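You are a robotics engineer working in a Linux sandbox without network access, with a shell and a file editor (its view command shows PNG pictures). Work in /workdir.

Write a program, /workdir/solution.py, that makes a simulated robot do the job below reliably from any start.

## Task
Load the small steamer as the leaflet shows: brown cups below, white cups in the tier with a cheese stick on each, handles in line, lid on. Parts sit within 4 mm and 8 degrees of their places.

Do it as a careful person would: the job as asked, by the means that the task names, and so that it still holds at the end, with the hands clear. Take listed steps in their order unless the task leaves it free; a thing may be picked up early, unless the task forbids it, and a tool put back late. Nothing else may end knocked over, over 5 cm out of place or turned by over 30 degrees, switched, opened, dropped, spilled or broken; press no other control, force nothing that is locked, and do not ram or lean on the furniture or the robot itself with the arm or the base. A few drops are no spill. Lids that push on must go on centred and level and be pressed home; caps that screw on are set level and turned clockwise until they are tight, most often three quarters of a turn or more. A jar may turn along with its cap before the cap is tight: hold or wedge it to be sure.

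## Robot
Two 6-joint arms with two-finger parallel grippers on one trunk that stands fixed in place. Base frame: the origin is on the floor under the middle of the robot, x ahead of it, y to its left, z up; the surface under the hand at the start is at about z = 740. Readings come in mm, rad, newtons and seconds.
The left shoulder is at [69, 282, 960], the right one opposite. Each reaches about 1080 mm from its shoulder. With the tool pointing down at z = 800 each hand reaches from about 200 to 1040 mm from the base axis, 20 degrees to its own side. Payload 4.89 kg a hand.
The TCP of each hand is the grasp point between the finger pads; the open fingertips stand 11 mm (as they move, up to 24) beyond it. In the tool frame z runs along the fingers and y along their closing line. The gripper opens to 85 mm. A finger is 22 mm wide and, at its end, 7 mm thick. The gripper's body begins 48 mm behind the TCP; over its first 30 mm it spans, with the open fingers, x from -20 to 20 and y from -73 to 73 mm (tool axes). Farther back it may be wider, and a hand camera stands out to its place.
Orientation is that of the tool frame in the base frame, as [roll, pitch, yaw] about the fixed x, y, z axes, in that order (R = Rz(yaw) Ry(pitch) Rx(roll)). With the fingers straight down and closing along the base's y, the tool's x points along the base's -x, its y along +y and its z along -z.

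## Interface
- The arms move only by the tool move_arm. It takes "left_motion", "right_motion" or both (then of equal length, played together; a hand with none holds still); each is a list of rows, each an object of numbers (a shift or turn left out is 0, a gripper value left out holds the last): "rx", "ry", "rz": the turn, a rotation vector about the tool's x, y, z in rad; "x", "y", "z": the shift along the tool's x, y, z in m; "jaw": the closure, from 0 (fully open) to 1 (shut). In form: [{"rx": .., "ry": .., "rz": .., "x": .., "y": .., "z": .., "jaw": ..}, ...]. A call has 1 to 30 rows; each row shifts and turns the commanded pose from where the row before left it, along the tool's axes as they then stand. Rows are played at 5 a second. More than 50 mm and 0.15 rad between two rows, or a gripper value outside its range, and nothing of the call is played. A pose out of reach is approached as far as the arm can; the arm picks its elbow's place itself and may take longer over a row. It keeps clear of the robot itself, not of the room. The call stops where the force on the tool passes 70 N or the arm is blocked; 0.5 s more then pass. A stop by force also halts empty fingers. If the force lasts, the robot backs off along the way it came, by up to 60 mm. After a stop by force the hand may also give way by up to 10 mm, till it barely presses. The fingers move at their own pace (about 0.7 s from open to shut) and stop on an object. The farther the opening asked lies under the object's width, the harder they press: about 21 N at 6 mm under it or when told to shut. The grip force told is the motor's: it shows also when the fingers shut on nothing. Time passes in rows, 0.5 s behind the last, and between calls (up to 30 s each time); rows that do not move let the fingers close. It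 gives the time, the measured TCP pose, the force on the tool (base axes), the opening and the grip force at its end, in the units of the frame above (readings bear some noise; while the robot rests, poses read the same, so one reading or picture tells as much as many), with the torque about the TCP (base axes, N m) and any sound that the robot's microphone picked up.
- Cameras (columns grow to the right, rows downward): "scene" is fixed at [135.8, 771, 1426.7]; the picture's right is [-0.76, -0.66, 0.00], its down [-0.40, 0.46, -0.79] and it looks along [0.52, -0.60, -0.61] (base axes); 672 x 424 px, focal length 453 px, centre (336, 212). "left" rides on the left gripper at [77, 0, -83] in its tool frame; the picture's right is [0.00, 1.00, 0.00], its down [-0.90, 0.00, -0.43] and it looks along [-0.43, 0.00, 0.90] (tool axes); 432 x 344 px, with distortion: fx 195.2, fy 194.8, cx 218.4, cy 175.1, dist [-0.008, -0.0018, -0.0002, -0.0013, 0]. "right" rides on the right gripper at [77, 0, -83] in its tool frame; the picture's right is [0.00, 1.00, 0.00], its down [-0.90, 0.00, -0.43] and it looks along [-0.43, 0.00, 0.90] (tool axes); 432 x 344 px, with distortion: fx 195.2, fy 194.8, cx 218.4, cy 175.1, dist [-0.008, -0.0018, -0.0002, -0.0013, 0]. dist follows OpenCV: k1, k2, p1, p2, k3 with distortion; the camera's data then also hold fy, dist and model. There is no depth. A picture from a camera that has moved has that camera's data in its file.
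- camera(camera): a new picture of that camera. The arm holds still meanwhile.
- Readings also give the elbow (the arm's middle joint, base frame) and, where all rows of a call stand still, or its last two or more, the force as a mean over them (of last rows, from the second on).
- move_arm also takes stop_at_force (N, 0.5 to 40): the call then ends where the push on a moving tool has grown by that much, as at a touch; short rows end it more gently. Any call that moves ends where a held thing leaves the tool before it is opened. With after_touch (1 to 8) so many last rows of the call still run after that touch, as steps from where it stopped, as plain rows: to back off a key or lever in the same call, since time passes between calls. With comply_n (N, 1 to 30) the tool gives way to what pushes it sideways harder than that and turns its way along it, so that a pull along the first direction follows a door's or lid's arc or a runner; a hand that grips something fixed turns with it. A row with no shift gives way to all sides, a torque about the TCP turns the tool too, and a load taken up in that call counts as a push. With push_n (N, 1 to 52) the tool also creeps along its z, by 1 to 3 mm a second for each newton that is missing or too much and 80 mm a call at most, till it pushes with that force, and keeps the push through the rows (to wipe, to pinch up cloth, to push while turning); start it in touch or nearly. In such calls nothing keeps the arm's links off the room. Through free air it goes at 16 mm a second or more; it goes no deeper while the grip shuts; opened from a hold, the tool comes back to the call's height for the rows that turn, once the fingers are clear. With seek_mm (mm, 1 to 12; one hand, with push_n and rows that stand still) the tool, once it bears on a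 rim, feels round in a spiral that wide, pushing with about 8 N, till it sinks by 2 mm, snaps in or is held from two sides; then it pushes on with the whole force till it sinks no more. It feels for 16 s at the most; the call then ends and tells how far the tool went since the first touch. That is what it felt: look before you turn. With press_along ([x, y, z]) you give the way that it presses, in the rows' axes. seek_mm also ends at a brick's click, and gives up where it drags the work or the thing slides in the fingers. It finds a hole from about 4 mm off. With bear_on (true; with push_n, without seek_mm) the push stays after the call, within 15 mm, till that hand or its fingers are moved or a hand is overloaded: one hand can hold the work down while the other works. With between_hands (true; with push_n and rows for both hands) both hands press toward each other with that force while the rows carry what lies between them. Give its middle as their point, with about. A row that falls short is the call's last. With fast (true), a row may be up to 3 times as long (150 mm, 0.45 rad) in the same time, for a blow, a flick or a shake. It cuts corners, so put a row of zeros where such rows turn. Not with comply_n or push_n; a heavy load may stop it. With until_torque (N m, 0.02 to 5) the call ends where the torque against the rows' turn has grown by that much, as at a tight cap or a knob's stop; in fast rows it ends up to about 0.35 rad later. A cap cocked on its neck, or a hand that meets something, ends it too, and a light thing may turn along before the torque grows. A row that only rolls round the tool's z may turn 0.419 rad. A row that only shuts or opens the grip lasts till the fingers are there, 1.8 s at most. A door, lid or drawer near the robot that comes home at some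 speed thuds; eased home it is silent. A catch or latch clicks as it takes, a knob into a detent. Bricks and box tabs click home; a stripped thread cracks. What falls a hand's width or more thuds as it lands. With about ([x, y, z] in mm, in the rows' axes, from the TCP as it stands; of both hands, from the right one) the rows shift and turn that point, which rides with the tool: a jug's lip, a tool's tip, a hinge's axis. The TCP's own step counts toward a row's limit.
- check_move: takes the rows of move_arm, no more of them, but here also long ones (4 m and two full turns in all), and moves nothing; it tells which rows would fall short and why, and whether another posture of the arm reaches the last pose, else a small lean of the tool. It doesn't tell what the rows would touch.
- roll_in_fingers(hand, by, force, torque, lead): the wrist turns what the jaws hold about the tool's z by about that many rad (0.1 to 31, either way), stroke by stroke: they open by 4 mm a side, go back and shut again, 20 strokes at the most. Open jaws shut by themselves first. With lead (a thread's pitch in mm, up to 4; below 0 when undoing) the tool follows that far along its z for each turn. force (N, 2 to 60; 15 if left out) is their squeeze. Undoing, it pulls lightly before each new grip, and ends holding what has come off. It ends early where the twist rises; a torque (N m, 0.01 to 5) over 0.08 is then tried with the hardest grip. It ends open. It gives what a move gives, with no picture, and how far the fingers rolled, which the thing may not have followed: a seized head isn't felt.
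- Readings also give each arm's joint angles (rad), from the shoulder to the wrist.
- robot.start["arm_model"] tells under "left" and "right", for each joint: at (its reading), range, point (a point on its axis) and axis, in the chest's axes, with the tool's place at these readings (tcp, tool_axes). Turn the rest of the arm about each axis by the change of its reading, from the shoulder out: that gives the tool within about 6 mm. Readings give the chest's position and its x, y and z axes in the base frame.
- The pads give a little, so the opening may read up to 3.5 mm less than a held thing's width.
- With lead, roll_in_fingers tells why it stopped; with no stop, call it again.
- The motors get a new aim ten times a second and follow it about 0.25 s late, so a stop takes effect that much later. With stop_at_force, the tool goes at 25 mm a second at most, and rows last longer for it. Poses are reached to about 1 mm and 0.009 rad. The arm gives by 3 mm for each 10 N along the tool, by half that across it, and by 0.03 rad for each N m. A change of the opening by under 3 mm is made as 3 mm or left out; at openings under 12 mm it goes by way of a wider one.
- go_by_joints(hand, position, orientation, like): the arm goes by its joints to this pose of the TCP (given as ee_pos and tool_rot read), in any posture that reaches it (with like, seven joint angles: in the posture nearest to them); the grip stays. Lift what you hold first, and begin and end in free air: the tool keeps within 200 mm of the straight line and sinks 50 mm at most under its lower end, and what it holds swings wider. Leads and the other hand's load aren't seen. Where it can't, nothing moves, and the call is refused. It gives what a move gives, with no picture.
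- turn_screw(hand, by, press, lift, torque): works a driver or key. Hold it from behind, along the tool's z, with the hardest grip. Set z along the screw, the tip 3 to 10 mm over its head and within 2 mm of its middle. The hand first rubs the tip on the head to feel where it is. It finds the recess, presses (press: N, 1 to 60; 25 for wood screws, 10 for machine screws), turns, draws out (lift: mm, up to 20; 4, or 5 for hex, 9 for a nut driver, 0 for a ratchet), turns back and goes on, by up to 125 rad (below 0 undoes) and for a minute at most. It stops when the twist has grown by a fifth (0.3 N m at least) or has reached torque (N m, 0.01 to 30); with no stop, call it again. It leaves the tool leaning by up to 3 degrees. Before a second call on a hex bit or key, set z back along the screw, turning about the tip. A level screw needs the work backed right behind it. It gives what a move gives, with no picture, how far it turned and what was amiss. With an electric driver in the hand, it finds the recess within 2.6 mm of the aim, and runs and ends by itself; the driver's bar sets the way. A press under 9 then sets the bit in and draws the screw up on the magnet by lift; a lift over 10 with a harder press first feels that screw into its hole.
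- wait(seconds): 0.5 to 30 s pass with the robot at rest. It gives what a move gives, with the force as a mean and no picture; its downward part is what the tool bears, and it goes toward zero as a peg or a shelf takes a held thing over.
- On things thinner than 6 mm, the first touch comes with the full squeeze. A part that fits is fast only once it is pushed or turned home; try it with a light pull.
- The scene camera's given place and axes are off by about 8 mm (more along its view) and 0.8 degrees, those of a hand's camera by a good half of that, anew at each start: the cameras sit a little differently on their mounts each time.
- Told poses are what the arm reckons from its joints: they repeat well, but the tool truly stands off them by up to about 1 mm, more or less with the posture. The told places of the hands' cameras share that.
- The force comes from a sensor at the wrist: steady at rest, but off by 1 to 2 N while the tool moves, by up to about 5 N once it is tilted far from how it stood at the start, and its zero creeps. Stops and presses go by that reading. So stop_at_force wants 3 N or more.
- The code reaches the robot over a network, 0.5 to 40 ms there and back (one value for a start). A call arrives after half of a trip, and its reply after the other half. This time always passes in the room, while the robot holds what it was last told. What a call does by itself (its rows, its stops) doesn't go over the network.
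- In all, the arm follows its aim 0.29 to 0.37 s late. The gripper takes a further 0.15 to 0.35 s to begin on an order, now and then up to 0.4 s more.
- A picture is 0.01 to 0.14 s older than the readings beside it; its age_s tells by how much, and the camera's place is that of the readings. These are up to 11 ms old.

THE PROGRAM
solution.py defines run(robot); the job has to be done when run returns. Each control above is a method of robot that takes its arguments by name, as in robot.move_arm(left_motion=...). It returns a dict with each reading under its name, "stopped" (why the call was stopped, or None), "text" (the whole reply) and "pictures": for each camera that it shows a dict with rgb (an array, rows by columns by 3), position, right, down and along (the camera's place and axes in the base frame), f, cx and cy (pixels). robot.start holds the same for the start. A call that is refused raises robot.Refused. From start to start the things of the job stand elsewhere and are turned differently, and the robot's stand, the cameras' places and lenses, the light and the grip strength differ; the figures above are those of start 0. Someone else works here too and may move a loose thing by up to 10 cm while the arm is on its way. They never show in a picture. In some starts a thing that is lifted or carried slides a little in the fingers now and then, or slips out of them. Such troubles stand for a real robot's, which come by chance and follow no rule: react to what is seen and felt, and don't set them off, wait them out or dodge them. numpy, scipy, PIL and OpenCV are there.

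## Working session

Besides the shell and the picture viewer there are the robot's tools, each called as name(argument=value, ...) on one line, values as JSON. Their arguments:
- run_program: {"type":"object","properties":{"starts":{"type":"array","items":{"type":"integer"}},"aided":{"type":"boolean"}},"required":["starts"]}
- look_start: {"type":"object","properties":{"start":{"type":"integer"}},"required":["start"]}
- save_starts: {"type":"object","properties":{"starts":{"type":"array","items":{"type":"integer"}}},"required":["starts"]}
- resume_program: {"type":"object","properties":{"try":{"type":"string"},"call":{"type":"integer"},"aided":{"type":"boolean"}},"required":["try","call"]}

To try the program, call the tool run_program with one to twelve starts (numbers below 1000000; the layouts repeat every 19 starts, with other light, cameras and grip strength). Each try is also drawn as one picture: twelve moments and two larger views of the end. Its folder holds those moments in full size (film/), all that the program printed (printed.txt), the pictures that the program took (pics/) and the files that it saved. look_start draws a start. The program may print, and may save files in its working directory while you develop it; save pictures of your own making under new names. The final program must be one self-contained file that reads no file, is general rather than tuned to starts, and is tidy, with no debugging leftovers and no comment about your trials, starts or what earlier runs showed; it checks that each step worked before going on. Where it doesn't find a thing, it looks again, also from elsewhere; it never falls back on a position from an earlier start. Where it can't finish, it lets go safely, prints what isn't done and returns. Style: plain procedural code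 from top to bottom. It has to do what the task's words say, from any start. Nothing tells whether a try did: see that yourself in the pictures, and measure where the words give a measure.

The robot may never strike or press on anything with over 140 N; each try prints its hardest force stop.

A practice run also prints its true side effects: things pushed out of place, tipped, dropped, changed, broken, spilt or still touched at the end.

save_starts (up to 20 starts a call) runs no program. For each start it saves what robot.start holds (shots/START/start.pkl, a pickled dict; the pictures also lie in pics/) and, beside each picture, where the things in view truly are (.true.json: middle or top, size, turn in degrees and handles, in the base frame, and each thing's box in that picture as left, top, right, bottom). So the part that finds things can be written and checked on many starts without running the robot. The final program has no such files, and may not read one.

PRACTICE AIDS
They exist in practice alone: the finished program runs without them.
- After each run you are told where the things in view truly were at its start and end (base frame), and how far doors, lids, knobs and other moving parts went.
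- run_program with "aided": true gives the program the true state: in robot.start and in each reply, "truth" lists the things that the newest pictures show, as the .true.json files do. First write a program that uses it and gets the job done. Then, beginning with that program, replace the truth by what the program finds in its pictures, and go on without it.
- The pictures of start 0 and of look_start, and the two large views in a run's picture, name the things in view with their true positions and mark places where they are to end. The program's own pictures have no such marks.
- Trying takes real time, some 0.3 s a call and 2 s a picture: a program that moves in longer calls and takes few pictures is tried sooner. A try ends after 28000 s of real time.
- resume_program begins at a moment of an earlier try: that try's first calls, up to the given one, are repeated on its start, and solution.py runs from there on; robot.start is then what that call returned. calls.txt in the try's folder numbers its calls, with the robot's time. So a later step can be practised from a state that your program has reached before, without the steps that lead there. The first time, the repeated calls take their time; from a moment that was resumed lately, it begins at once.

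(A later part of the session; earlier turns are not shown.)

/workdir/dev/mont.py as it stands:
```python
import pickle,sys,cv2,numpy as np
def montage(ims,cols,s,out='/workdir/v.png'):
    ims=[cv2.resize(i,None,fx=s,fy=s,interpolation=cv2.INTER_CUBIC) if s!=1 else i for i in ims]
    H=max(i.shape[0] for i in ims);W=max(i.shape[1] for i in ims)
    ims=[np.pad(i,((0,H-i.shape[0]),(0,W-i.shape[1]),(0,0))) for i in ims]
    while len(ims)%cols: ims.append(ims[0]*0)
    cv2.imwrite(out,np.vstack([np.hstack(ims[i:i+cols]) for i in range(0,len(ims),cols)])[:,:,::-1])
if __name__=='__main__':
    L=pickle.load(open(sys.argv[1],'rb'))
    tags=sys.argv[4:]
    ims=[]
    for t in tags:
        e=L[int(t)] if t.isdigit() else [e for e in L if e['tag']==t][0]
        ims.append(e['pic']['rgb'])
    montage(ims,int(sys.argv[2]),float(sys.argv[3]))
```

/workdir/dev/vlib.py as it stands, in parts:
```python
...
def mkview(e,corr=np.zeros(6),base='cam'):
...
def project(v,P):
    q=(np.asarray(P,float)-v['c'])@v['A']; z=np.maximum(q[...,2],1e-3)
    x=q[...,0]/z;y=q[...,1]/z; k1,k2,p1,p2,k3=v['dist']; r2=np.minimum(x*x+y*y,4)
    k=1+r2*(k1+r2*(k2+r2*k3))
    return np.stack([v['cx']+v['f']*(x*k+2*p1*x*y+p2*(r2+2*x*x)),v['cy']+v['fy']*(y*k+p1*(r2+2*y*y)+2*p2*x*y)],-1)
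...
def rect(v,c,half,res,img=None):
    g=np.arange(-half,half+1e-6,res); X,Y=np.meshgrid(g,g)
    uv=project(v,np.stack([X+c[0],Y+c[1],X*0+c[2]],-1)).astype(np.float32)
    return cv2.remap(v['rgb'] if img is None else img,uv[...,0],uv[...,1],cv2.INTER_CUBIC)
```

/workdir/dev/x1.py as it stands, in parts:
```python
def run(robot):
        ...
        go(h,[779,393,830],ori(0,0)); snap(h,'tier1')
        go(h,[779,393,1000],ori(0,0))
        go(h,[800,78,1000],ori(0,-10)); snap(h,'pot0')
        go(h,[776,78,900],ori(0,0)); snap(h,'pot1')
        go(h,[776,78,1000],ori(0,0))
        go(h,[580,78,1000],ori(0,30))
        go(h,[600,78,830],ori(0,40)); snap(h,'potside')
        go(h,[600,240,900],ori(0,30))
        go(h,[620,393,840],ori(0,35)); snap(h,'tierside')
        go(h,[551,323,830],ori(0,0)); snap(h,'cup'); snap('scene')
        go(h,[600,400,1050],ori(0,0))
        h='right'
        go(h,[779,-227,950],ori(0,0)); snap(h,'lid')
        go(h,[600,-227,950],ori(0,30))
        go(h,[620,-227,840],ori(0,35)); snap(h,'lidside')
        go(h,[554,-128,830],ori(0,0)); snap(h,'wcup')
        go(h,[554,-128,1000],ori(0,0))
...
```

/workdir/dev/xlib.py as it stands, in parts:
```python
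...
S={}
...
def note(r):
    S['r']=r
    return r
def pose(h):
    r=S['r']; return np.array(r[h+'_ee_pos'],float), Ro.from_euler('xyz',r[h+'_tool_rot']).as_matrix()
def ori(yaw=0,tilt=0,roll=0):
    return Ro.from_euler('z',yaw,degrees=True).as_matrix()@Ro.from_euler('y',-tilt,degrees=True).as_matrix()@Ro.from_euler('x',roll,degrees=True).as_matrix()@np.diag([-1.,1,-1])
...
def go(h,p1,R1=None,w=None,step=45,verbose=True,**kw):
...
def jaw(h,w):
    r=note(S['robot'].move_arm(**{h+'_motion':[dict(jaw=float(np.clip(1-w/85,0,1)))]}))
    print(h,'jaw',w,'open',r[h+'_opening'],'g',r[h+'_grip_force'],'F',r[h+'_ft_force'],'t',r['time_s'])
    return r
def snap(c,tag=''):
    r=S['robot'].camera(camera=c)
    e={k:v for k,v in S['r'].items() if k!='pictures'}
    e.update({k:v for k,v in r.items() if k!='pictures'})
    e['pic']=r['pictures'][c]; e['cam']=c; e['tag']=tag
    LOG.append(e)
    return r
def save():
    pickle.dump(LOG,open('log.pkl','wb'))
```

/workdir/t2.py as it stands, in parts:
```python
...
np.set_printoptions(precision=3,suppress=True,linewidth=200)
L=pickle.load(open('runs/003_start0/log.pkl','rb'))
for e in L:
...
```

View /workdir/v.png

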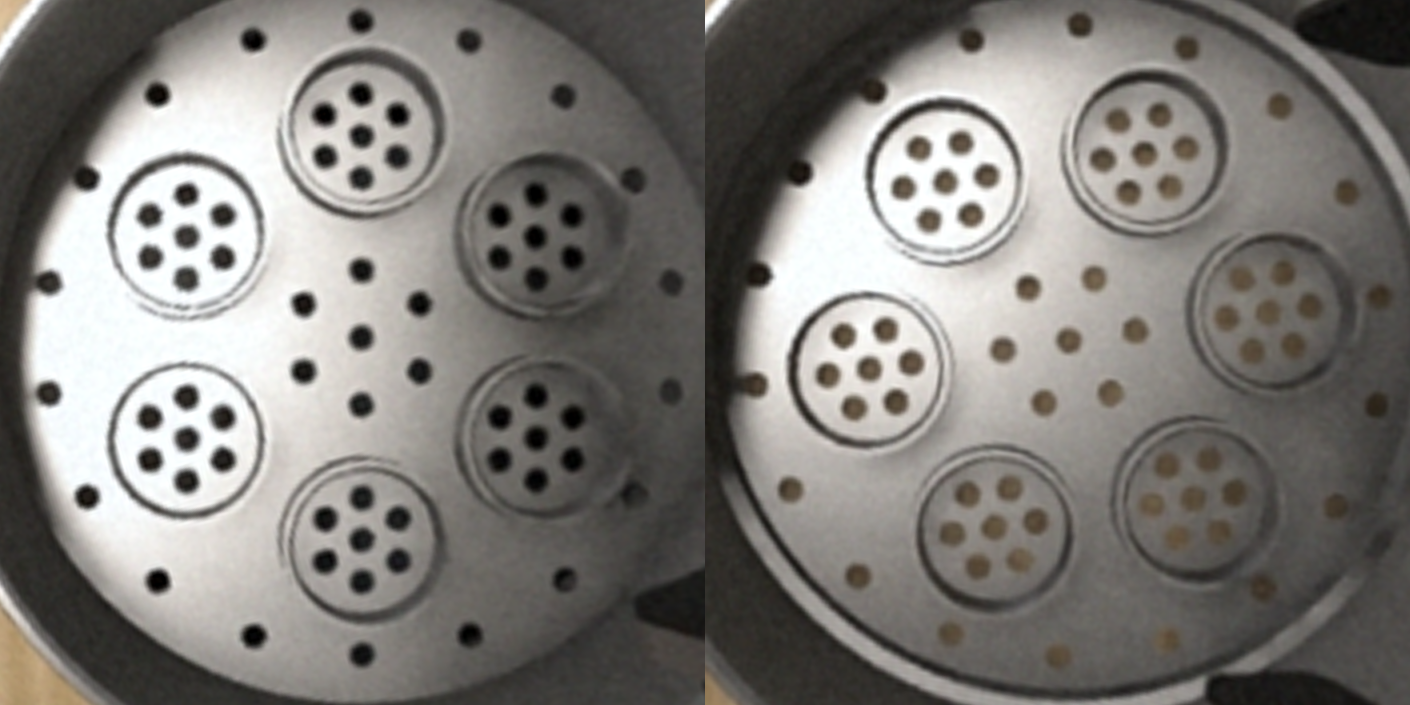

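```bash
cd /workdir; cat >> dev/vlib.py <<'E'
def pol(r,a): a=np.radians(a); return np.stack([r*np.cos(a),r*np.sin(a)],-1)
def pattern(Rr=60,r1=12.5,r2=20,R3=94):
    six=np.arange(6)*60.
    return np.vstack([[[0,0]],pol(r2,six),pol(R3,np.arange(18)*20.)]+[np.vstack([c,c+pol(r1,six)]) for c in pol(Rr,six)])
def rot2(a): a=np.radians(a); return np.array([[np.cos(a),-np.sin(a)],[np.sin(a),np.cos(a)]])
def spotmap(im,res):
    l=np.log(im.astype(np.float32)+8)
    out=0
    for ch in (-l[...,2],l[...,0]-l[...,2]):
        g=cv2.GaussianBlur(ch,(0,0),2.0/res)
        xx=cv2.Sobel(g,-1,2,0,ksize=3);yy=cv2.Sobel(g,-1,0,2,ksize=3);xy=cv2.Sobel(g,-1,1,1,ksize=3)
        out=out+np.maximum(-(xx+yy)/2-np.sqrt((xx-yy)**2/4+xy**2),0)/res**2
    return out
def holes(v,c,yaw,pat,win=3,res=.5):
    im=rect(v,c,120,res); s=spotmap(im,res)
    P=pat@rot2(yaw).T; out=[];idx=[]
    w=int(win/res)
    for i,p in enumerate(P):
        x,y=np.round((p+120)/res).astype(int)
        a=s[y-w:y+w+1,x-w:x+w+1]; j,k=np.unravel_index(a.argmax(),a.shape)
        if a.max()<.04 or min(j,k)==0 or max(j,k)==2*w: continue
        x+=k-w;y+=j-w; b=np.maximum(s[y-6:y+7,x-6:x+7]-.3*a.max(),0); g=np.arange(-6,7)
        out.append([(x+(b.sum(0)*g).sum()/b.sum())*res-120+c[0],(y+(b.sum(1)*g).sum()/b.sum())*res-120+c[1],c[2]]); idx.append(i)
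    return np.array(idx),project(v,np.array(out))
def search(v,c,pat,half=150,res=1.):
    s=np.minimum(spotmap(rect(v,c,half,res),res),.15); best=(-1,)
    for yaw in np.arange(0,60,1.5):
        n=int(100/res); T=np.zeros((2*n+1,2*n+1),np.float32)
        q=np.round(pat@rot2(yaw).T/res).astype(int)+n; T[q[:,1],q[:,0]]=1/len(q)
        m=cv2.matchTemplate(s,T,cv2.TM_CCORR); _,mx,_,l=cv2.minMaxLoc(m)
        if mx>best[0]: best=(mx,np.array([(l[0]+n)*res-half+c[0],(l[1]+n)*res-half+c[1],c[2]]),yaw)
    return best
E
cat > t4.py <<'E'
import sys; sys.path.insert(0,'dev')
from vlib import *; from mont import montage
for run,pot,tier in (('004_start0',[776,78],[779,393]),('004_start11',[826,-22],[829,293])):
  L=pickle.load(open(f'runs/{run}/log.pkl','rb'))
  for h in ('left','right'):
    obs=[]
    for e in L:
        if e['cam']!=h or e['tag']=='lid': continue
        k=int(e['tag']=='tier'); v=mkview(e); best=(-1,)
        for z in ((822,826,830,834) if k==0 else (751,755,759)):
            b=search(v,[*(pot,tier)[k],z],pattern(),120)
            if b[0]>best[0]: best=b
        yaw=best[2]+60*np.round(((-90,-68)[k]-best[2])/60)
        i,uv=holes(v,best[1],yaw,pattern()); obs.append((e,k,i,uv))
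    for base in ('cam','tool'):
        def f(x):
            pat=pattern(*x[6:10]); r=[]
            for e,k,i,uv in obs:
                o=x[10+4*k:14+4*k]
                r.append((project(mkview(e,x[:6]*[1,1,1,.01,.01,.01],base),np.c_[pat[i]@rot2(o[3]).T+o[:2],np.full(len(i),o[2])])-uv).ravel())
            return np.concatenate(r)
        s=least_squares(f,[0]*6+[60,12.5,20,94,*pot,828,-90,*tier,755,-68],loss='soft_l1',f_scale=.3)
        print(run,h,base,'med',np.median(abs(s.fun)).round(3),'p90',np.percentile(abs(s.fun),90).round(2),s.x,len(s.fun)//2//len(obs))
E
python3 t4.py
```

```text
004_start0 left cam med 0.107 p90 0.28 [  2.1   -4.33   9.9   -1.04   0.01  -0.5   60.16  12.52  20.05  94.18 777.22  76.43 821.49 -89.77 780.32 391.36 755.52 -67.75] 64
004_start0 left tool med 0.116 p90 0.29 [  2.23  -4.09  10.4   -0.94   0.03  -0.72  60.06  12.5   20.02  94.03 775.88  77.64 821.78 -89.76 779.07 392.72 756.02 -67.75] 64
004_start0 right cam med 0.097 p90 0.24 [ -4.    -0.14  -1.6   -0.8   -0.03   0.31  60.04  12.53  20.01  94.08 775.01  79.18 820.25 -89.38 779.   393.   755.   -68.  ] 66
004_start0 right tool med 0.096 p90 0.25 [ -3.33   0.33  -2.38  -0.65  -0.22   0.66  60.15  12.56  20.05  94.26 775.26  78.48 820.6  -89.72 779.   393.   755.   -68.  ] 66
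004_start11 left cam med 0.096 p90 0.28 [  0.14  -5.06  -6.11  -0.01   0.56  -0.49  59.97  12.49  19.98  93.88 827.1  -23.23 821.47 -89.88 830.25 291.62 755.5  -67.87] 65
004_start11 left tool med 0.102 p90 0.27 [  0.29  -5.47  -6.17  -0.14   0.44  -0.38  60.05  12.5   20.01  94.   825.95 -22.01 821.85 -89.85 829.2  292.92 755.62 -67.82] 65
004_start11 right cam med 0.1 p90 0.26 [ -3.44   4.68   7.53  -0.52   0.7   -0.68  60.32  12.58  20.1   94.39 825.8  -21.2  821.38 -90.05 829.   293.   755.   -68.  ] 66
004_start11 right tool med 0.102 p90 0.27 [ -3.39   4.82   8.34  -0.48   0.58  -0.54  60.17  12.55  20.05  94.17 825.82 -22.03 821.21 -90.03 829.   293.   755.   -68.  ] 66
```

```bash
cd /workdir; cat > t5.py <<'E'
import sys; sys.path.insert(0,'dev')
from vlib import *; from mont import montage
C={'left':np.array([2.23,-4.09,10.4,-.0094,.0003,-.0072]),'right':np.array([-3.33,.33,-2.38,-.0065,-.0022,.0066])}
L=pickle.load(open('runs/003_start0/log.pkl','rb'))
T={e['tag']:mkview(e,C[e['cam']],'tool') for e in L if e['cam']!='scene'}
def prof(v,c,r0,r1,z0,z1,res,grid=10,gam=.7,ang=None):
    d=np.array(c)-v['c'][:2]; d/=np.linalg.norm(d); n=np.array([-d[1],d[0]])
    if ang is not None: n=pol(1,ang)
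    r,z=np.meshgrid(np.arange(r0,r1,res),np.arange(z1,z0,-res))
    uv=project(v,np.stack([c[0]+n[0]*r,c[1]+n[1]*r,z+752],-1)).astype(np.float32)
    im=cv2.remap(v['rgb'],uv[...,0],uv[...,1],cv2.INTER_CUBIC); im=(255*(im/255.)**gam).astype(np.uint8)
    for a in range(-200,200,grid):
        for b in range(-200,200,grid):
            cv2.circle(im,(int((a-r0)/res),int((z1-b)/res)),1,(255,0,0) if a and b else (0,0,255),-1)
    for a in range(-200,200,grid): cv2.putText(im,str(a),(int((a-r0)/res)-8,10),0,.35,(255,255,0),1);cv2.putText(im,str(a),(0,int((z1-a)/res)+3),0,.35,(255,255,0),1)
    return im
montage([prof(T['lidside'],[779,-227],-35,35,70,120,.1,5),prof(T['tierside'],[629,403],-35,35,-10,40,.1,5),prof(T['lidside'],[627,-247],-35,35,-10,40,.1,5),prof(T['tierside'],[779,393],90,160,30,80,.1,5,ang=112)],2,1)
def radial(v,c,z,r0,r1,res):
    r,a=np.meshgrid(np.arange(r0,r1,res),np.arange(0,360,1.))
    uv=project(v,np.concatenate([pol(r,a)+c,np.full(r.shape+(1,),z+752)],-1)).astype(np.float32)
    im=cv2.remap(v['rgb'],uv[...,0],uv[...,1],cv2.INTER_CUBIC)
    for a in range(r0,r1,2): cv2.putText(im,str(a),(int((a-r0)/res),10),0,.3,(255,255,0),1); im[::10,int((a-r0)/res)]=(255,0,0)
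    return im
montage([radial(T['pot1'],[776,78],125,96,116,.05),radial(T['tier1'],[779,393],66,96,116,.05),radial(T['tier1'],[779,393],3.5,92,112,.05),radial(T['pot1'],np.array([776,78])+pol(60,150),69.5,12,32,.05),radial(T['cup'],[551,323],30,12,32,.05),radial(T['lid'],[779,-227],6,98,118,.05)],3,1,'v1.png')
E
python3 t5.py
```

```text
(no output)
```

View /workdir/v.png

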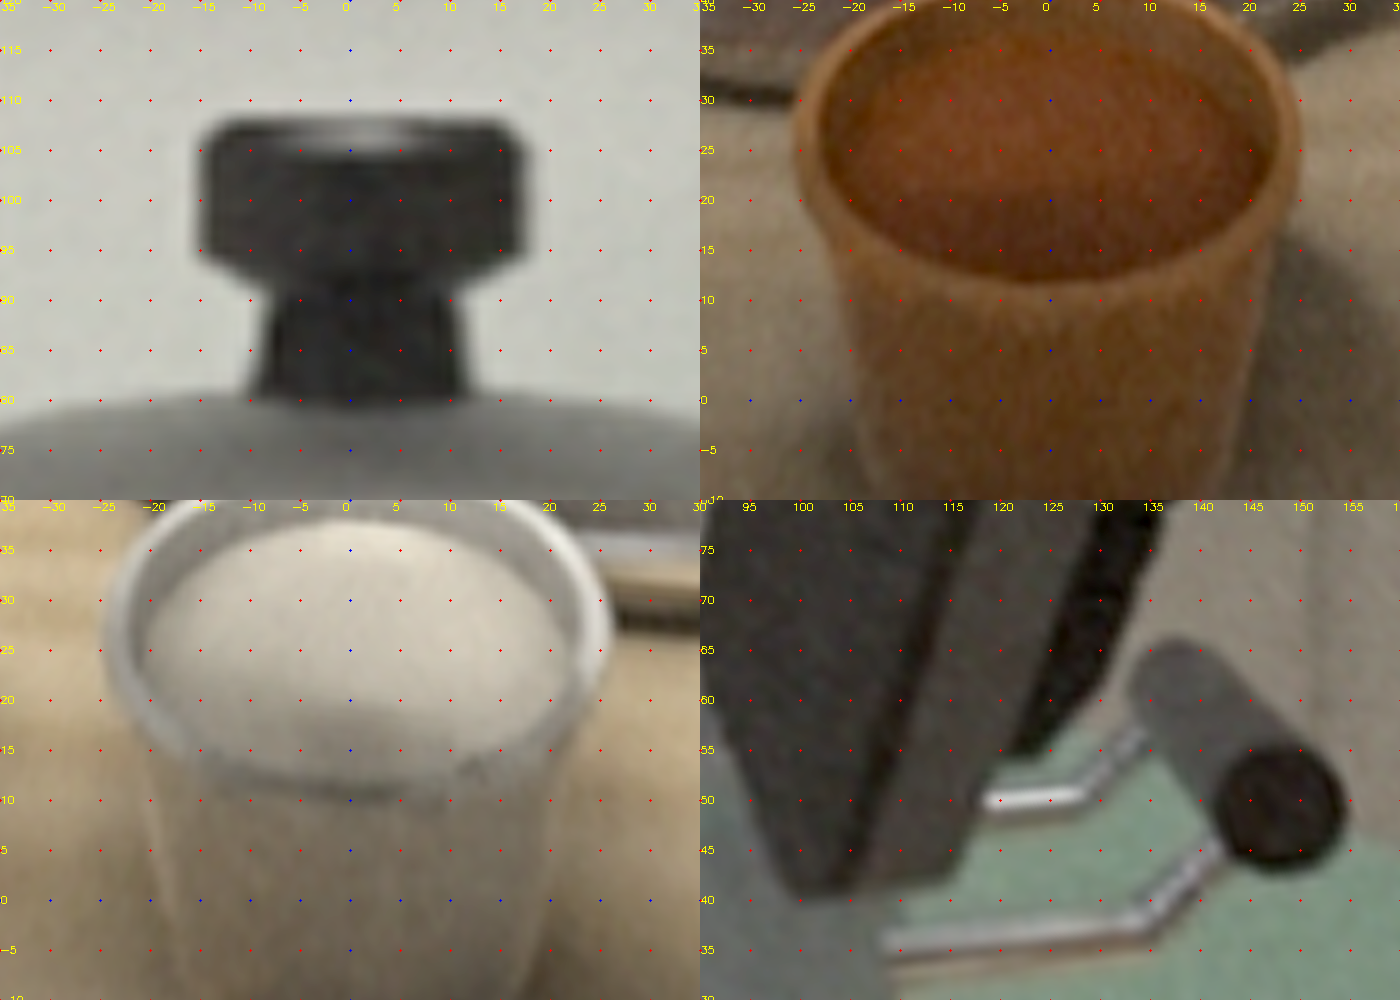

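View /workdir/v1.png

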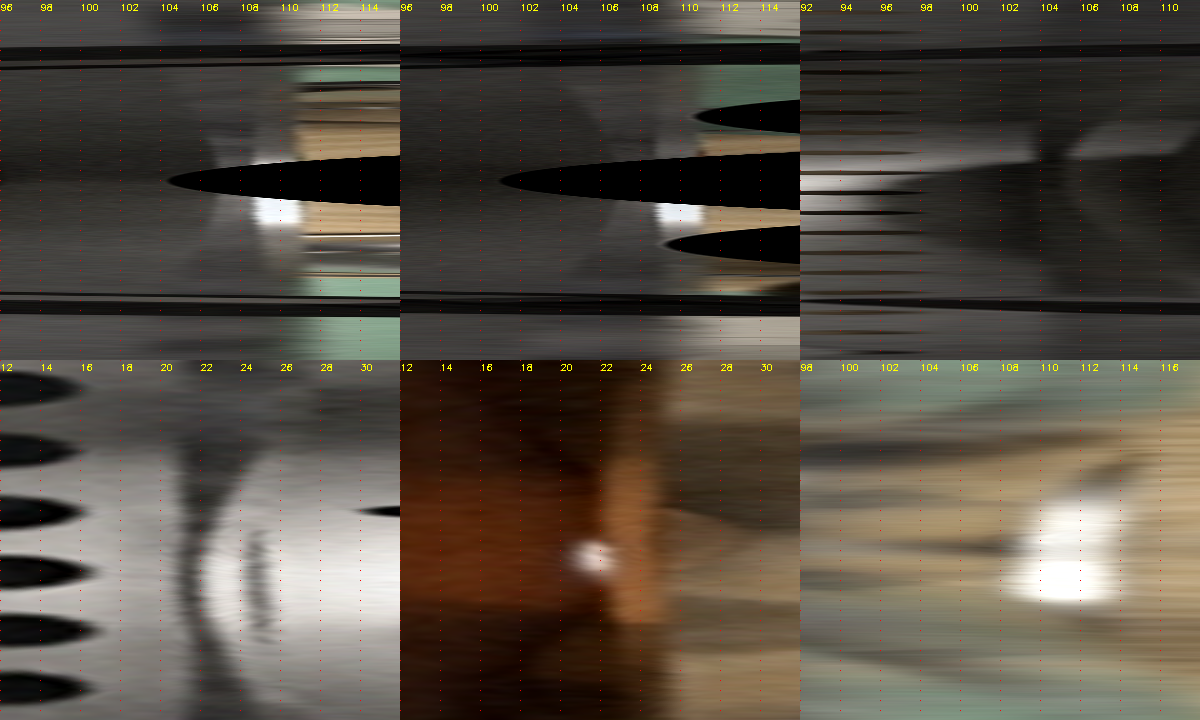

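```bash
cd /workdir; cat > dev/x3.py <<'E'
def tr(*names):
    r=S['robot'].camera(camera='scene')
    for t in r['truth']:
        if any(n in t['name'] for n in names): print('    TRUE',t['name'],t['centre'],t['yaw'],t['tilt'],t['foot_top_z'])
def wait(h):
    r=note(S['robot'].wait(seconds=.6)); print('   wait F',r[h+'_ft_force'],'M',r[h+'_moment'],'open',r[h+'_opening'],r[h+'_grip_force'])
def touch(h,d,f=3,step=1.):
    p,R=pose(h); r=go(h,p-[0,0,d],R,step=step,stop_at_force=f); wait(h)
def run(robot):
    S['robot']=robot; note(robot.start)
    try:
        h='left'
        go('right',[500,-450,1100],verbose=False)
        go(h,[551,323,850],ori(0,0),w=64); snap(h,'cuphover')
        go(h,[551,323,791],ori(0,0),step=20); snap(h,'cupdown')
        jaw(h,45); wait(h); jaw(h,40); wait(h);snap(h,'cupgrip')
        go(h,[551,323,940],ori(0,0)); wait(h); snap(h,'cupheld')
        go(h,[776+52,108,940],ori(30,0)); snap(h,'cupover')
        go(h,[776+52,108,869],ori(30,0),step=20); snap(h,'cuplow')
        touch(h,14); jaw(h,56); go(h,[776+52,108,940],ori(30,0)); snap(h,'cupdone'); tr('brown')
        g=np.array([779,393])+108.7*np.array([np.cos(np.radians(202)),np.sin(np.radians(202))])
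        go(h,[*g,940],ori(-68,0),w=24); snap(h,'tierhover')
        go(h,[*g,810],ori(-68,0),step=20); wait(h); jaw(h,0); wait(h); snap(h,'tiergrip')
        go(h,[*g,840],ori(-68,0),step=10); wait(h); snap(h,'tierheld'); tr('tier')
        go(h,[*g,980],ori(-68,0),step=25); tr('tier')
        go(h,[776-108.7,78,980],ori(-90,0),step=25); wait(h); snap(h,'tierover'); tr('tier')
        go(h,[776-108.7,78,950],ori(-90,0),step=15); snap(h,'tierlow')
        touch(h,28,4,1.5); tr('tier'); jaw(h,20); wait(h); tr('tier','pot')
        go(h,[776-108.7,78,1050],ori(-90,0),step=25,w=20); snap(h,'tierdone')
        go(h,[776,78,1050],ori(0,0),w=85); snap(h,'tierdone2')
        go(h,[500,450,1100],ori(0,0))
        h='right'
        go(h,[554,-128,850],ori(0,0),w=64); snap(h,'whover')
        go(h,[554,-128,791],ori(0,0),step=20); snap(h,'wdown'); jaw(h,42)
        go(h,[554,-128,1000],ori(0,0)); snap(h,'wheld')
        go(h,[776,18,1000],ori(90,0)); snap(h,'wover')
        go(h,[776,18,925],ori(90,0),step=20); touch(h,20); jaw(h,56); go(h,[776,18,1000],ori(90,0)); snap(h,'wdone'); tr('white')
        go(h,[618,147,1000],ori(88,0),w=30)
        go(h,[618,147,820],ori(88,0)); snap(h,'shover')
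        go(h,[618,147,779],ori(88,0),step=20); snap(h,'sdown'); jaw(h,11); wait(h)
        go(h,[618,147,1000],ori(88,0)); snap(h,'sheld')
        go(h,[776,18,1000],ori(0,0)); snap(h,'sover')
        go(h,[776,18,935],ori(0,0),step=20); snap(h,'slow'); touch(h,16); jaw(h,20); go(h,[776,18,1000],ori(0,0)); snap(h,'sdone'); tr('cheese')
        go(h,[779,-227,1000],ori(0,0),w=55); snap(h,'lhover')
        go(h,[779,-227,864],ori(0,0),step=20); snap(h,'ldown'); jaw(h,20); wait(h)
        go(h,[779,-227,1080],ori(0,0),step=25); wait(h); snap(h,'lheld'); tr('lid')
        go(h,[776,78,1080],ori(0,0),step=25); snap(h,'lover'); tr('lid')
        go(h,[776,78,1055],ori(0,0),step=15); touch(h,24,4); jaw(h,55); go(h,[776,78,1150],ori(0,0)); snap(h,'ldone'); tr('steamer')
    finally:
        save()
E
cat dev/xlib.py dev/x3.py > solution.py
```

```text
(no output)
```

run_program(starts=[0], aided=true)

```text
start 0: the program ran to its end; ended at 127 s after 108 calls; force stops 0; side effects: none; picture: runs/005_start0/film.png
truly, at the start (base frame, mm): small steamer pot middle [776.0, 78.0, 814.0], turned -90.0 degrees; small steamer tier middle [779.0, 393.0, 785.0], turned -68.0 degrees; small steamer lid middle [779.0, -227.0, 806.0], turned -90.0 degrees; brown batter cup middle [551.0, 323.0, 767.0], turned -90.0 degrees; white batter cup middle [554.0, -128.0, 767.0], turned -50.0 degrees; cheese stick middle [553.0, 200.0, 757.0], turned -11.0 degrees; brown batter cup middle [531.0, 422.0, 767.0], turned -95.0 degrees; white batter cup middle [516.0, -242.0, 767.0], turned 36.0 degrees; cheese stick middle [618.0, 147.0, 757.0], turned -2.0 degrees; brown batter cup middle [515.0, 507.0, 767.0], turned -131.0 degrees; white batter cup middle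 [522.0, -331.0, 767.0], turned -92.0 degrees; cheese stick middle [533.0, 112.0, 757.0], turned -27.0 degrees; brown batter cup middle [629.0, 323.0, 767.0], turned -90.0 degrees; white batter cup middle [627.0, -107.0, 767.0], turned 85.0 degrees; cheese stick middle [515.0, 198.0, 757.0], turned -102.0 degrees; brown batter cup middle [629.0, 403.0, 767.0], turned -90.0 degrees
truly, at the end (base frame, mm): small steamer pot middle [779.0, 77.0, 814.0], turned -90.0 degrees; small steamer tier middle [780.0, 77.0, 900.0], turned -90.0 degrees; small steamer lid middle [775.0, 40.0, 987.0], turned -90.0 degrees; brown batter cup middle [830.0, 107.0, 837.0], turned -60.0 degrees; cheese stick middle [553.0, 200.0, 757.0], turned -11.0 degrees; brown batter cup middle [531.0, 422.0, 767.0], turned -95.0 degrees; white batter cup middle [516.0, -242.0, 767.0], turned 36.0 degrees; cheese stick middle [776.0, 18.0, 901.0], turned -94.0 degrees; brown batter cup middle [515.0, 507.0, 767.0], turned -131.0 degrees; white batter cup middle [522.0, -331.0, 767.0], turned -92.0 degrees; cheese stick middle [533.0, 112.0, 757.0], turned -27.0 degrees; brown batter cup middle [629.0, 323.0, 767.0], turned -90.0 degrees; white batter cup middle [627.0, -107.0, 767.0], turned 85.0 degrees; cheese stick middle [515.0, 198.0, 757.0], turned -102.0 degrees; brown batter cup middle [629.0, 403.0, 767.0], turned -90.0 degrees; white batter cup middle [629.0, -247.0, 767.0], turned -90.0 degrees
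right to [776.2  17.8 918.4] err [0.  0.1 3.9] [-0.   -0.11 -0.  ] open 12.9 F [-0.1, -0.3, 1.0] M [0.02, -0.01, 0.02] g 4.3 t 100.4 stopped in row 15 (right hand): the force on the tool changed by as much as was asked; the commanded pose now lies on the row's line, as far along as the tool got []
   wait F [-0.1, 0.0, 0.6] M [0.01, -0.01, 0.02] open 12.9 4.3
right jaw 20 open 19.5 g 0.1 F [0.2, -0.3, 0.8] t 102.8
right to [ 776.   18. 1000.] err [-0.2 -0.6 -1.1] [0.09 0.   0.03] open 19.5 F [0.3, 0.1, -0.2] M [0.01, 0.05, 0.01] g 0.0 t 103.8 None []
    TRUE cheese stick [553.0, 200.0, 757.0] -11.0 0 [752.0, 763.0]
    TRUE cheese stick [776.0, 18.0, 901.0] -94.0 0 [896.0, 907.0]
    TRUE cheese stick [533.0, 112.0, 757.0] -27.0 0 [752.0, 763.0]
    TRUE cheese stick [515.0, 198.0, 757.0] -102.0 0 [752.0, 763.0]
right to [ 779. -227. 1000.] err [-0.1 -0.5  0.2] [0.49 0.   0.02] open 55.8 F [-0.2, 0.1, 0.3] M [-0.03, -0.03, -0.01] g 0.1 t 105.6 None []
right to [ 779. -227.  864.] err [-0.5 -0.6 -0.3] [-0.38  0.17 -0.03] open 55.8 F [0.2, -0.1, 0.4] M [0.01, 0.02, 0.02] g 0.0 t 107.6 None []
right jaw 20 open 33.9 g 20.6 F [-0.3, -0.7, 1.1] t 109.0
   wait F [-1.0, -0.3, 1.0] M [0.29, -0.09, 0.11] open 33.9 20.9
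right to [ 779. -227. 1080.] err [-1.2  0.6  0.7] [-0.09 -0.23 -0.03] open 33.9 F [-0.2, 0.3, -2.0] M [-0.05, -0.02, 0.02] g 20.9 t 112.5 None []
   wait F [-0.1, 0.3, -1.7] M [-0.04, -0.01, 0.01] open 33.9 20.5
    TRUE small steamer lid [778.0, -227.0, 1023.0] -90.0 1 [967.0, 1079.0]
right to [ 776.   78. 1080.] err [  0.1 -48.6  -0.4] [ 0.21 -0.29 -0.09] open 33.9 F [0.0, -0.3, -1.9] M [0.05, -0.01, 0.02] g 20.4 t 116.8 None []
    TRUE small steamer lid [777.0, 29.0, 1022.0] -90.0 1 [966.0, 1079.0]
right to [ 776.   78. 1055.] err [ -1.8 -38.2  17.8] [ 0.21 -0.46 -0.09] open 33.9 F [0.4, 0.1, -1.7] M [0.0, 0.05, 0.0] g 20.6 t 118.7 None []
right to [ 774.2   39.8 1048.8] err [0.4 0.8 0. ] [0. 0. 0.] open 33.9 F [-0.2, -0.1, -1.4] M [0.02, -0.03, 0.01] g 20.8 t 124.1 None []
   wait F [0.1, 0.1, -1.1] M [-0.01, 0.03, 0.02] open 33.9 21.0
right jaw 55 open 55.0 g 0.1 F [0.2, 0.6, 0.2] t 126.4
right to [ 776.   78. 1150.] err [ -3.  -30.3 -80.1] [ 0.61 -0.86 -0.09] open 55.0 F [0.6, 0.3, 0.0] M [-0.04, 0.09, 0.02] g 0.0 t 127.2 None []
    TRUE small steamer pot [779.0, 77.0, 814.0] -90.0 0 [752.0, 877.0]
    TRUE small steamer tier [780.0, 77.0, 900.0] -90.0 0 [867.0, 933.0]
    TRUE small steamer lid [775.0, 40.0, 987.0] -90.0 0 [933.0, 1042.0]
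```

```bash
cd /workdir; cat runs/005_start0/printed.txt | sed 's/ \[\]$//; s/None//' | cut -c1-170
```

```text
left to [551. 323. 850.] err [ 0.  -0.4  0.5] [ 0.03 -0.06  0.03] open 64.4 F [0.6, 0.4, -0.3] M [-0.08, 0.08, 0.0] g 0.0 t 4.7 
left to [551. 323. 791.] err [-0.2 -0.3 -0.2] [0.03 0.   0.03] open 64.4 F [0.7, 0.2, 0.1] M [-0.04, 0.1, 0.01] g 0.2 t 5.9 
left jaw 45 open 48.0 g 5.2 F [1.2, 0.7, 0.6] t 11.5
   wait F [0.8, 0.5, 0.3] M [-0.07, 0.13, 0.0] open 48.0 4.9
left jaw 40 open 48.0 g 19.4 F [0.9, 0.5, 0.4] t 14.4
   wait F [0.9, 0.4, 0.2] M [-0.05, 0.14, 0.02] open 48.0 19.5
left to [551. 323. 940.] err [-0.4  0.3  0. ] [0.03 0.11 0.03] open 48.0 F [0.7, 0.5, -1.0] M [-0.07, 0.1, 0.01] g 20.0 t 16.9 
   wait F [0.5, 0.7, -0.8] M [-0.09, 0.06, 0.0] open 48.0 19.6
left to [828. 108. 940.] err [0.1 0.3 1.8] [ 0.02  0.14 -0.29] open 48.0 F [0.2, 0.5, -0.7] M [-0.08, 0.03, -0.02] g 19.7 t 21.1 
left to [828. 108. 869.] err [-0.4 -0.8 -1.7] [-0.33 -0.06  0.17] open 48.0 F [0.5, 0.5, -0.2] M [-0.09, 0.07, 0.02] g 20.0 t 23.4 
left to [827.6 107.2 853.3] err [-0.1  0.1  7.8] [0. 0. 0.] open 48.0 F [0.2, 0.9, 0.8] M [-0.11, 0.07, -0.01] g 20.0 t 25.9 stopped in row 10 (left hand): the force on t
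   wait F [0.4, 0.8, 0.1] M [-0.09, 0.08, -0.01] open 48.0 20.3
left jaw 56 open 56.6 g 0.1 F [0.6, 0.9, 0.0] t 28.2
left to [828. 108. 940.] err [ 0.2 -0.1 -0.1] [ 0.38 -0.24  0.17] open 56.6 F [0.7, 0.6, -0.4] M [-0.08, 0.1, 0.0] g 0.1 t 29.4 
    TRUE brown batter cup [828.0, 108.0, 837.0] -60.0 0 [822.0, 852.0]
    TRUE brown batter cup [531.0, 422.0, 767.0] -95.0 0 [752.0, 782.0]
    TRUE brown batter cup [515.0, 507.0, 767.0] -131.0 0 [752.0, 782.0]
    TRUE brown batter cup [629.0, 323.0, 767.0] -90.0 0 [752.0, 782.0]
    TRUE brown batter cup [629.0, 403.0, 767.0] -90.0 0 [752.0, 782.0]
left to [678.22 352.28 940.  ] err [ 0.58  0.82 -0.2 ] [-0.25 -0.   -0.16] open 24.6 F [-0.3, 0.6, -0.5] M [-0.08, -0.01, -0.01] g 0.2 t 32.7 
left to [678.22 352.28 810.  ] err [-0.32 -0.48  0.3 ] [-0.12  0.3  -0.22] open 24.6 F [0.2, 0.6, -0.1] M [-0.1, 0.02, 0.02] g 0.0 t 34.7 
   wait F [0.1, 0.7, -0.2] M [-0.11, 0.01, 0.02] open 24.6 0.1
left jaw 0 open 3.1 g 17.1 F [0.6, 1.1, -0.2] t 37.2
   wait F [0.7, 0.9, 0.1] M [-0.02, -0.15, 0.07] open 3.1 16.6
left to [678.22 352.28 840.  ] err [-0.32  0.02 -0.1 ] [-0.25  0.62 -0.22] open 3.1 F [0.6, 0.4, -3.2] M [-0.15, 0.32, -0.01] g 17.1 t 39.6 
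   wait F [0.4, 0.3, -3.2] M [-0.12, 0.31, -0.01] open 3.1 16.9
    TRUE small steamer tier [778.0, 393.0, 812.0] -68.0 1 [776.0, 848.0]
left to [678.22 352.28 980.  ] err [-0.72 -0.58 -0.1 ] [ 0.01 -0.03  0.41] open 3.1 F [0.4, 0.8, -2.4] M [-0.21, 0.31, -0.02] g 17.3 t 42.5 
    TRUE small steamer tier [778.0, 394.0, 953.0] -68.0 1 [919.0, 988.0]
left to [667.3  78.  980. ] err [-0.6 -0.3 -1.8] [ 0.29 -0.32 -0.33] open 3.1 F [0.4, 0.7, -2.1] M [-0.11, 0.33, 0.0] g 16.9 t 45.3 
   wait F [0.3, 0.6, -2.4] M [-0.08, 0.32, 0.01] open 3.1 17.2
    TRUE small steamer tier [775.0, 79.0, 952.0] -90.0 1 [917.0, 987.0]
left to [667.3  78.  950. ] err [-0.3 -0.3  0.2] [-0.    0.26  0.3 ] open 3.1 F [0.3, 0.1, -1.9] M [0.0, 0.31, 0.01] g 16.8 t 47.5 
left to [667.   77.7 922.2] err [0.2 0.5 3.2] [ 0.  -0.7  0. ] open 3.1 F [0.2, 0.7, -0.8] M [-0.11, 0.06, -0.01] g 17.4 t 52.0 stopped in row 19 (left hand): the force o
   wait F [0.8, 0.6, -1.0] M [-0.08, 0.11, -0.01] open 3.1 17.0
    TRUE small steamer tier [776.0, 79.0, 900.0] -90.0 0 [867.0, 933.0]
left jaw 20 open 19.9 g 0.1 F [1.0, 0.5, 0.1] t 54.4
   wait F [0.8, 0.5, 0.4] M [-0.07, 0.12, 0.01] open 19.9 0.1
    TRUE small steamer pot [776.0, 78.0, 814.0] -90.0 0 [752.0, 877.0]
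    TRUE small steamer tier [776.0, 79.0, 900.0] -90.0 0 [867.0, 933.0]
left to [ 667.3   78.  1050. ] err [-0.4  0.4 -0.8] [-0.   -0.02 -0.27] open 19.9 F [0.3, -0.2, -0.4] M [0.03, 0.05, -0.02] g 0.0 t 57.1 
left to [ 776.   78. 1050.] err [-0.2 -0.2  0.6] [ 0.03 -0.   -0.03] open 85.0 F [0.3, -0.1, -0.2] M [0.01, 0.05, 0.0] g 0.1 t 60.1 
left to [ 500.  450. 1100.] err [-0.1 -0.1 -1.1] [-0.09 -0.11 -0.09] open 85.0 F [0.3, 0.3, -0.1] M [-0.04, 0.05, 0.0] g 0.1 t 63.1 
right to [ 554. -128.  850.] err [-0.4 -1.   0.1] [0.03 0.11 0.09] open 64.4 F [-0.4, 0.2, 0.3] M [-0.04, -0.06, 0.02] g 0.0 t 66.5 
right to [ 554. -128.  791.] err [ 0.4 -0.9  0.4] [-0.09  0.11  0.09] open 64.0 F [0.1, 0.1, 0.6] M [-0.02, 0.0, 0.02] g 0.0 t 67.8 
right jaw 42 open 49.5 g 20.2 F [0.2, 0.0, 0.5] t 69.8
right to [ 554. -128. 1000.] err [-1.   0.4 -0.3] [ 0.09 -0.29 -0.38] open 49.5 F [0.1, 0.0, -0.7] M [0.0, 0.01, 0.0] g 20.5 t 71.5 
right to [ 776.   18. 1000.] err [-0.7  0.5  0. ] [-0.11  0.09 -0.13] open 48.4 F [-0.3, 0.6, -0.1] M [-0.08, -0.06, 0.0] g 18.2 t 74.5 
right to [776.  18. 925.] err [ 0.4  0.1 -0.8] [ 0.23 -0.09  0.27] open 48.4 F [0.2, -0.2, -0.4] M [0.03, 0.04, 0.02] g 18.7 t 76.0 
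right to [776.4  18.1 904.2] err [0.5 0.  6.4] [0. 0. 0.] open 48.4 F [-0.3, 0.9, 0.1] M [-0.05, -0.04, 0.02] g 17.9 t 79.9 stopped in row 17 (right hand): the force on t
   wait F [-0.4, 0.4, 0.1] M [-0.04, -0.04, 0.01] open 48.4 18.2
right jaw 56 open 56.6 g 0.2 F [-0.4, 0.2, 0.3] t 82.6
right to [ 776.   18. 1000.] err [-0.1 -0.4 -0.1] [-0.11  0.21 -0.18] open 56.6 F [-0.1, -0.1, -0.2] M [0.01, -0.02, 0.01] g 0.0 t 83.6 
    TRUE white batter cup [777.0, 17.0, 886.0] 32.0 0 [871.0, 901.0]
    TRUE white batter cup [516.0, -242.0, 767.0] 36.0 0 [752.0, 782.0]
    TRUE white batter cup [522.0, -331.0, 767.0] -92.0 0 [752.0, 782.0]
    TRUE white batter cup [627.0, -107.0, 767.0] 85.0 0 [752.0, 782.0]
right to [ 618.  147. 1000.] err [-0.3  0.1 -0.8] [-0.01 -0.21  0.33] open 30.4 F [0.5, 0.0, -0.3] M [0.0, 0.07, 0.02] g 0.0 t 85.2 
right to [618. 147. 820.] err [-0.5 -0.5  0.5] [-0.12 -0.2  -0.07] open 30.4 F [-5.0, 1.4, 3.5] M [-0.14, -0.55, 0.05] g 0.4 t 86.7 
right to [618. 147. 779.] err [-0.2  0.5 -0.6] [-0.12 -0.2  -0.19] open 30.4 F [-1.0, 0.1, 0.2] M [0.02, -0.11, 0.02] g 0.1 t 87.9 
right jaw 11 open 12.9 g 4.6 F [-0.1, -0.1, -0.2] t 89.1
   wait F [-0.1, -0.1, 0.1] M [0.0, -0.01, 0.03] open 12.9 4.4
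right to [ 618.  147. 1000.] err [ 1.1  1.5 -0.2] [-0.23 -0.03 -0.19] open 12.9 F [0.5, -0.1, 0.3] M [0.01, 0.07, 0.0] g 3.9 t 92.7 
right to [ 776.   18. 1000.] err [0.1 1.5 0.4] [-0.09  0.11  0.38] open 12.9 F [-0.1, 0.6, -0.4] M [-0.09, -0.02, 0.02] g 4.4 t 95.5 
right to [776.  18. 935.] err [ 0.2 -0.2 -0.6] [-0.21  0.11 -0.02] open 12.9 F [0.1, -0.2, 0.8] M [0.03, 0.01, 0.01] g 4.5 t 96.9 
right to [776.2  17.8 918.4] err [0.  0.1 3.9] [-0.   -0.11 -0.  ] open 12.9 F [-0.1, -0.3, 1.0] M [0.02, -0.01, 0.02] g 4.3 t 100.4 stopped in row 15 (right hand): the f
   wait F [-0.1, 0.0, 0.6] M [0.01, -0.01, 0.02] open 12.9 4.3
right jaw 20 open 19.5 g 0.1 F [0.2, -0.3, 0.8] t 102.8
right to [ 776.   18. 1000.] err [-0.2 -0.6 -1.1] [0.09 0.   0.03] open 19.5 F [0.3, 0.1, -0.2] M [0.01, 0.05, 0.01] g 0.0 t 103.8 
    TRUE cheese stick [553.0, 200.0, 757.0] -11.0 0 [752.0, 763.0]
    TRUE cheese stick [776.0, 18.0, 901.0] -94.0 0 [896.0, 907.0]
    TRUE cheese stick [533.0, 112.0, 757.0] -27.0 0 [752.0, 763.0]
    TRUE cheese stick [515.0, 198.0, 757.0] -102.0 0 [752.0, 763.0]
right to [ 779. -227. 1000.] err [-0.1 -0.5  0.2] [0.49 0.   0.02] open 55.8 F [-0.2, 0.1, 0.3] M [-0.03, -0.03, -0.01] g 0.1 t 105.6 
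right to [ 779. -227.  864.] err [-0.5 -0.6 -0.3] [-0.38  0.17 -0.03] open 55.8 F [0.2, -0.1, 0.4] M [0.01, 0.02, 0.02] g 0.0 t 107.6 
right jaw 20 open 33.9 g 20.6 F [-0.3, -0.7, 1.1] t 109.0
   wait F [-1.0, -0.3, 1.0] M [0.29, -0.09, 0.11] open 33.9 20.9
right to [ 779. -227. 1080.] err [-1.2  0.6  0.7] [-0.09 -0.23 -0.03] open 33.9 F [-0.2, 0.3, -2.0] M [-0.05, -0.02, 0.02] g 20.9 t 112.5 
   wait F [-0.1, 0.3, -1.7] M [-0.04, -0.01, 0.01] open 33.9 20.5
    TRUE small steamer lid [778.0, -227.0, 1023.0] -90.0 1 [967.0, 1079.0]
right to [ 776.   78. 1080.] err [  0.1 -48.6  -0.4] [ 0.21 -0.29 -0.09] open 33.9 F [0.0, -0.3, -1.9] M [0.05, -0.01, 0.02] g 20.4 t 116.8 
    TRUE small steamer lid [777.0, 29.0, 1022.0] -90.0 1 [966.0, 1079.0]
right to [ 776.   78. 1055.] err [ -1.8 -38.2  17.8] [ 0.21 -0.46 -0.09] open 33.9 F [0.4, 0.1, -1.7] M [0.0, 0.05, 0.0] g 20.6 t 118.7 
right to [ 774.2   39.8 1048.8] err [0.4 0.8 0. ] [0. 0. 0.] open 33.9 F [-0.2, -0.1, -1.4] M [0.02, -0.03, 0.01] g 20.8 t 124.1 
   wait F [0.1, 0.1, -1.1] M [-0.01, 0.03, 0.02] open 33.9 21.0
right jaw 55 open 55.0 g 0.1 F [0.2, 0.6, 0.2] t 126.4
right to [ 776.   78. 1150.] err [ -3.  -30.3 -80.1] [ 0.61 -0.86 -0.09] open 55.0 F [0.6, 0.3, 0.0] M [-0.04, 0.09, 0.02] g 0.0 t 127.2 
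    TRUE small steamer pot [779.0, 77.0, 814.0] -90.0 0 [752.0, 877.0]
    TRUE small steamer tier [780.0, 77.0, 900.0] -90.0 0 [867.0, 933.0]
    TRUE small steamer lid [775.0, 40.0, 987.0] -90.0 0 [933.0, 1042.0]
```

```bash
cd /workdir; python3 dev/mont.py runs/005_start0/log.pkl 4 1 cuphover cupheld cupover cuplow tierhover tierheld tierover tierdone2 whover wheld wover wdone shover sheld slow sdone lhover ldown lheld lover
```

```text
(no output)
```

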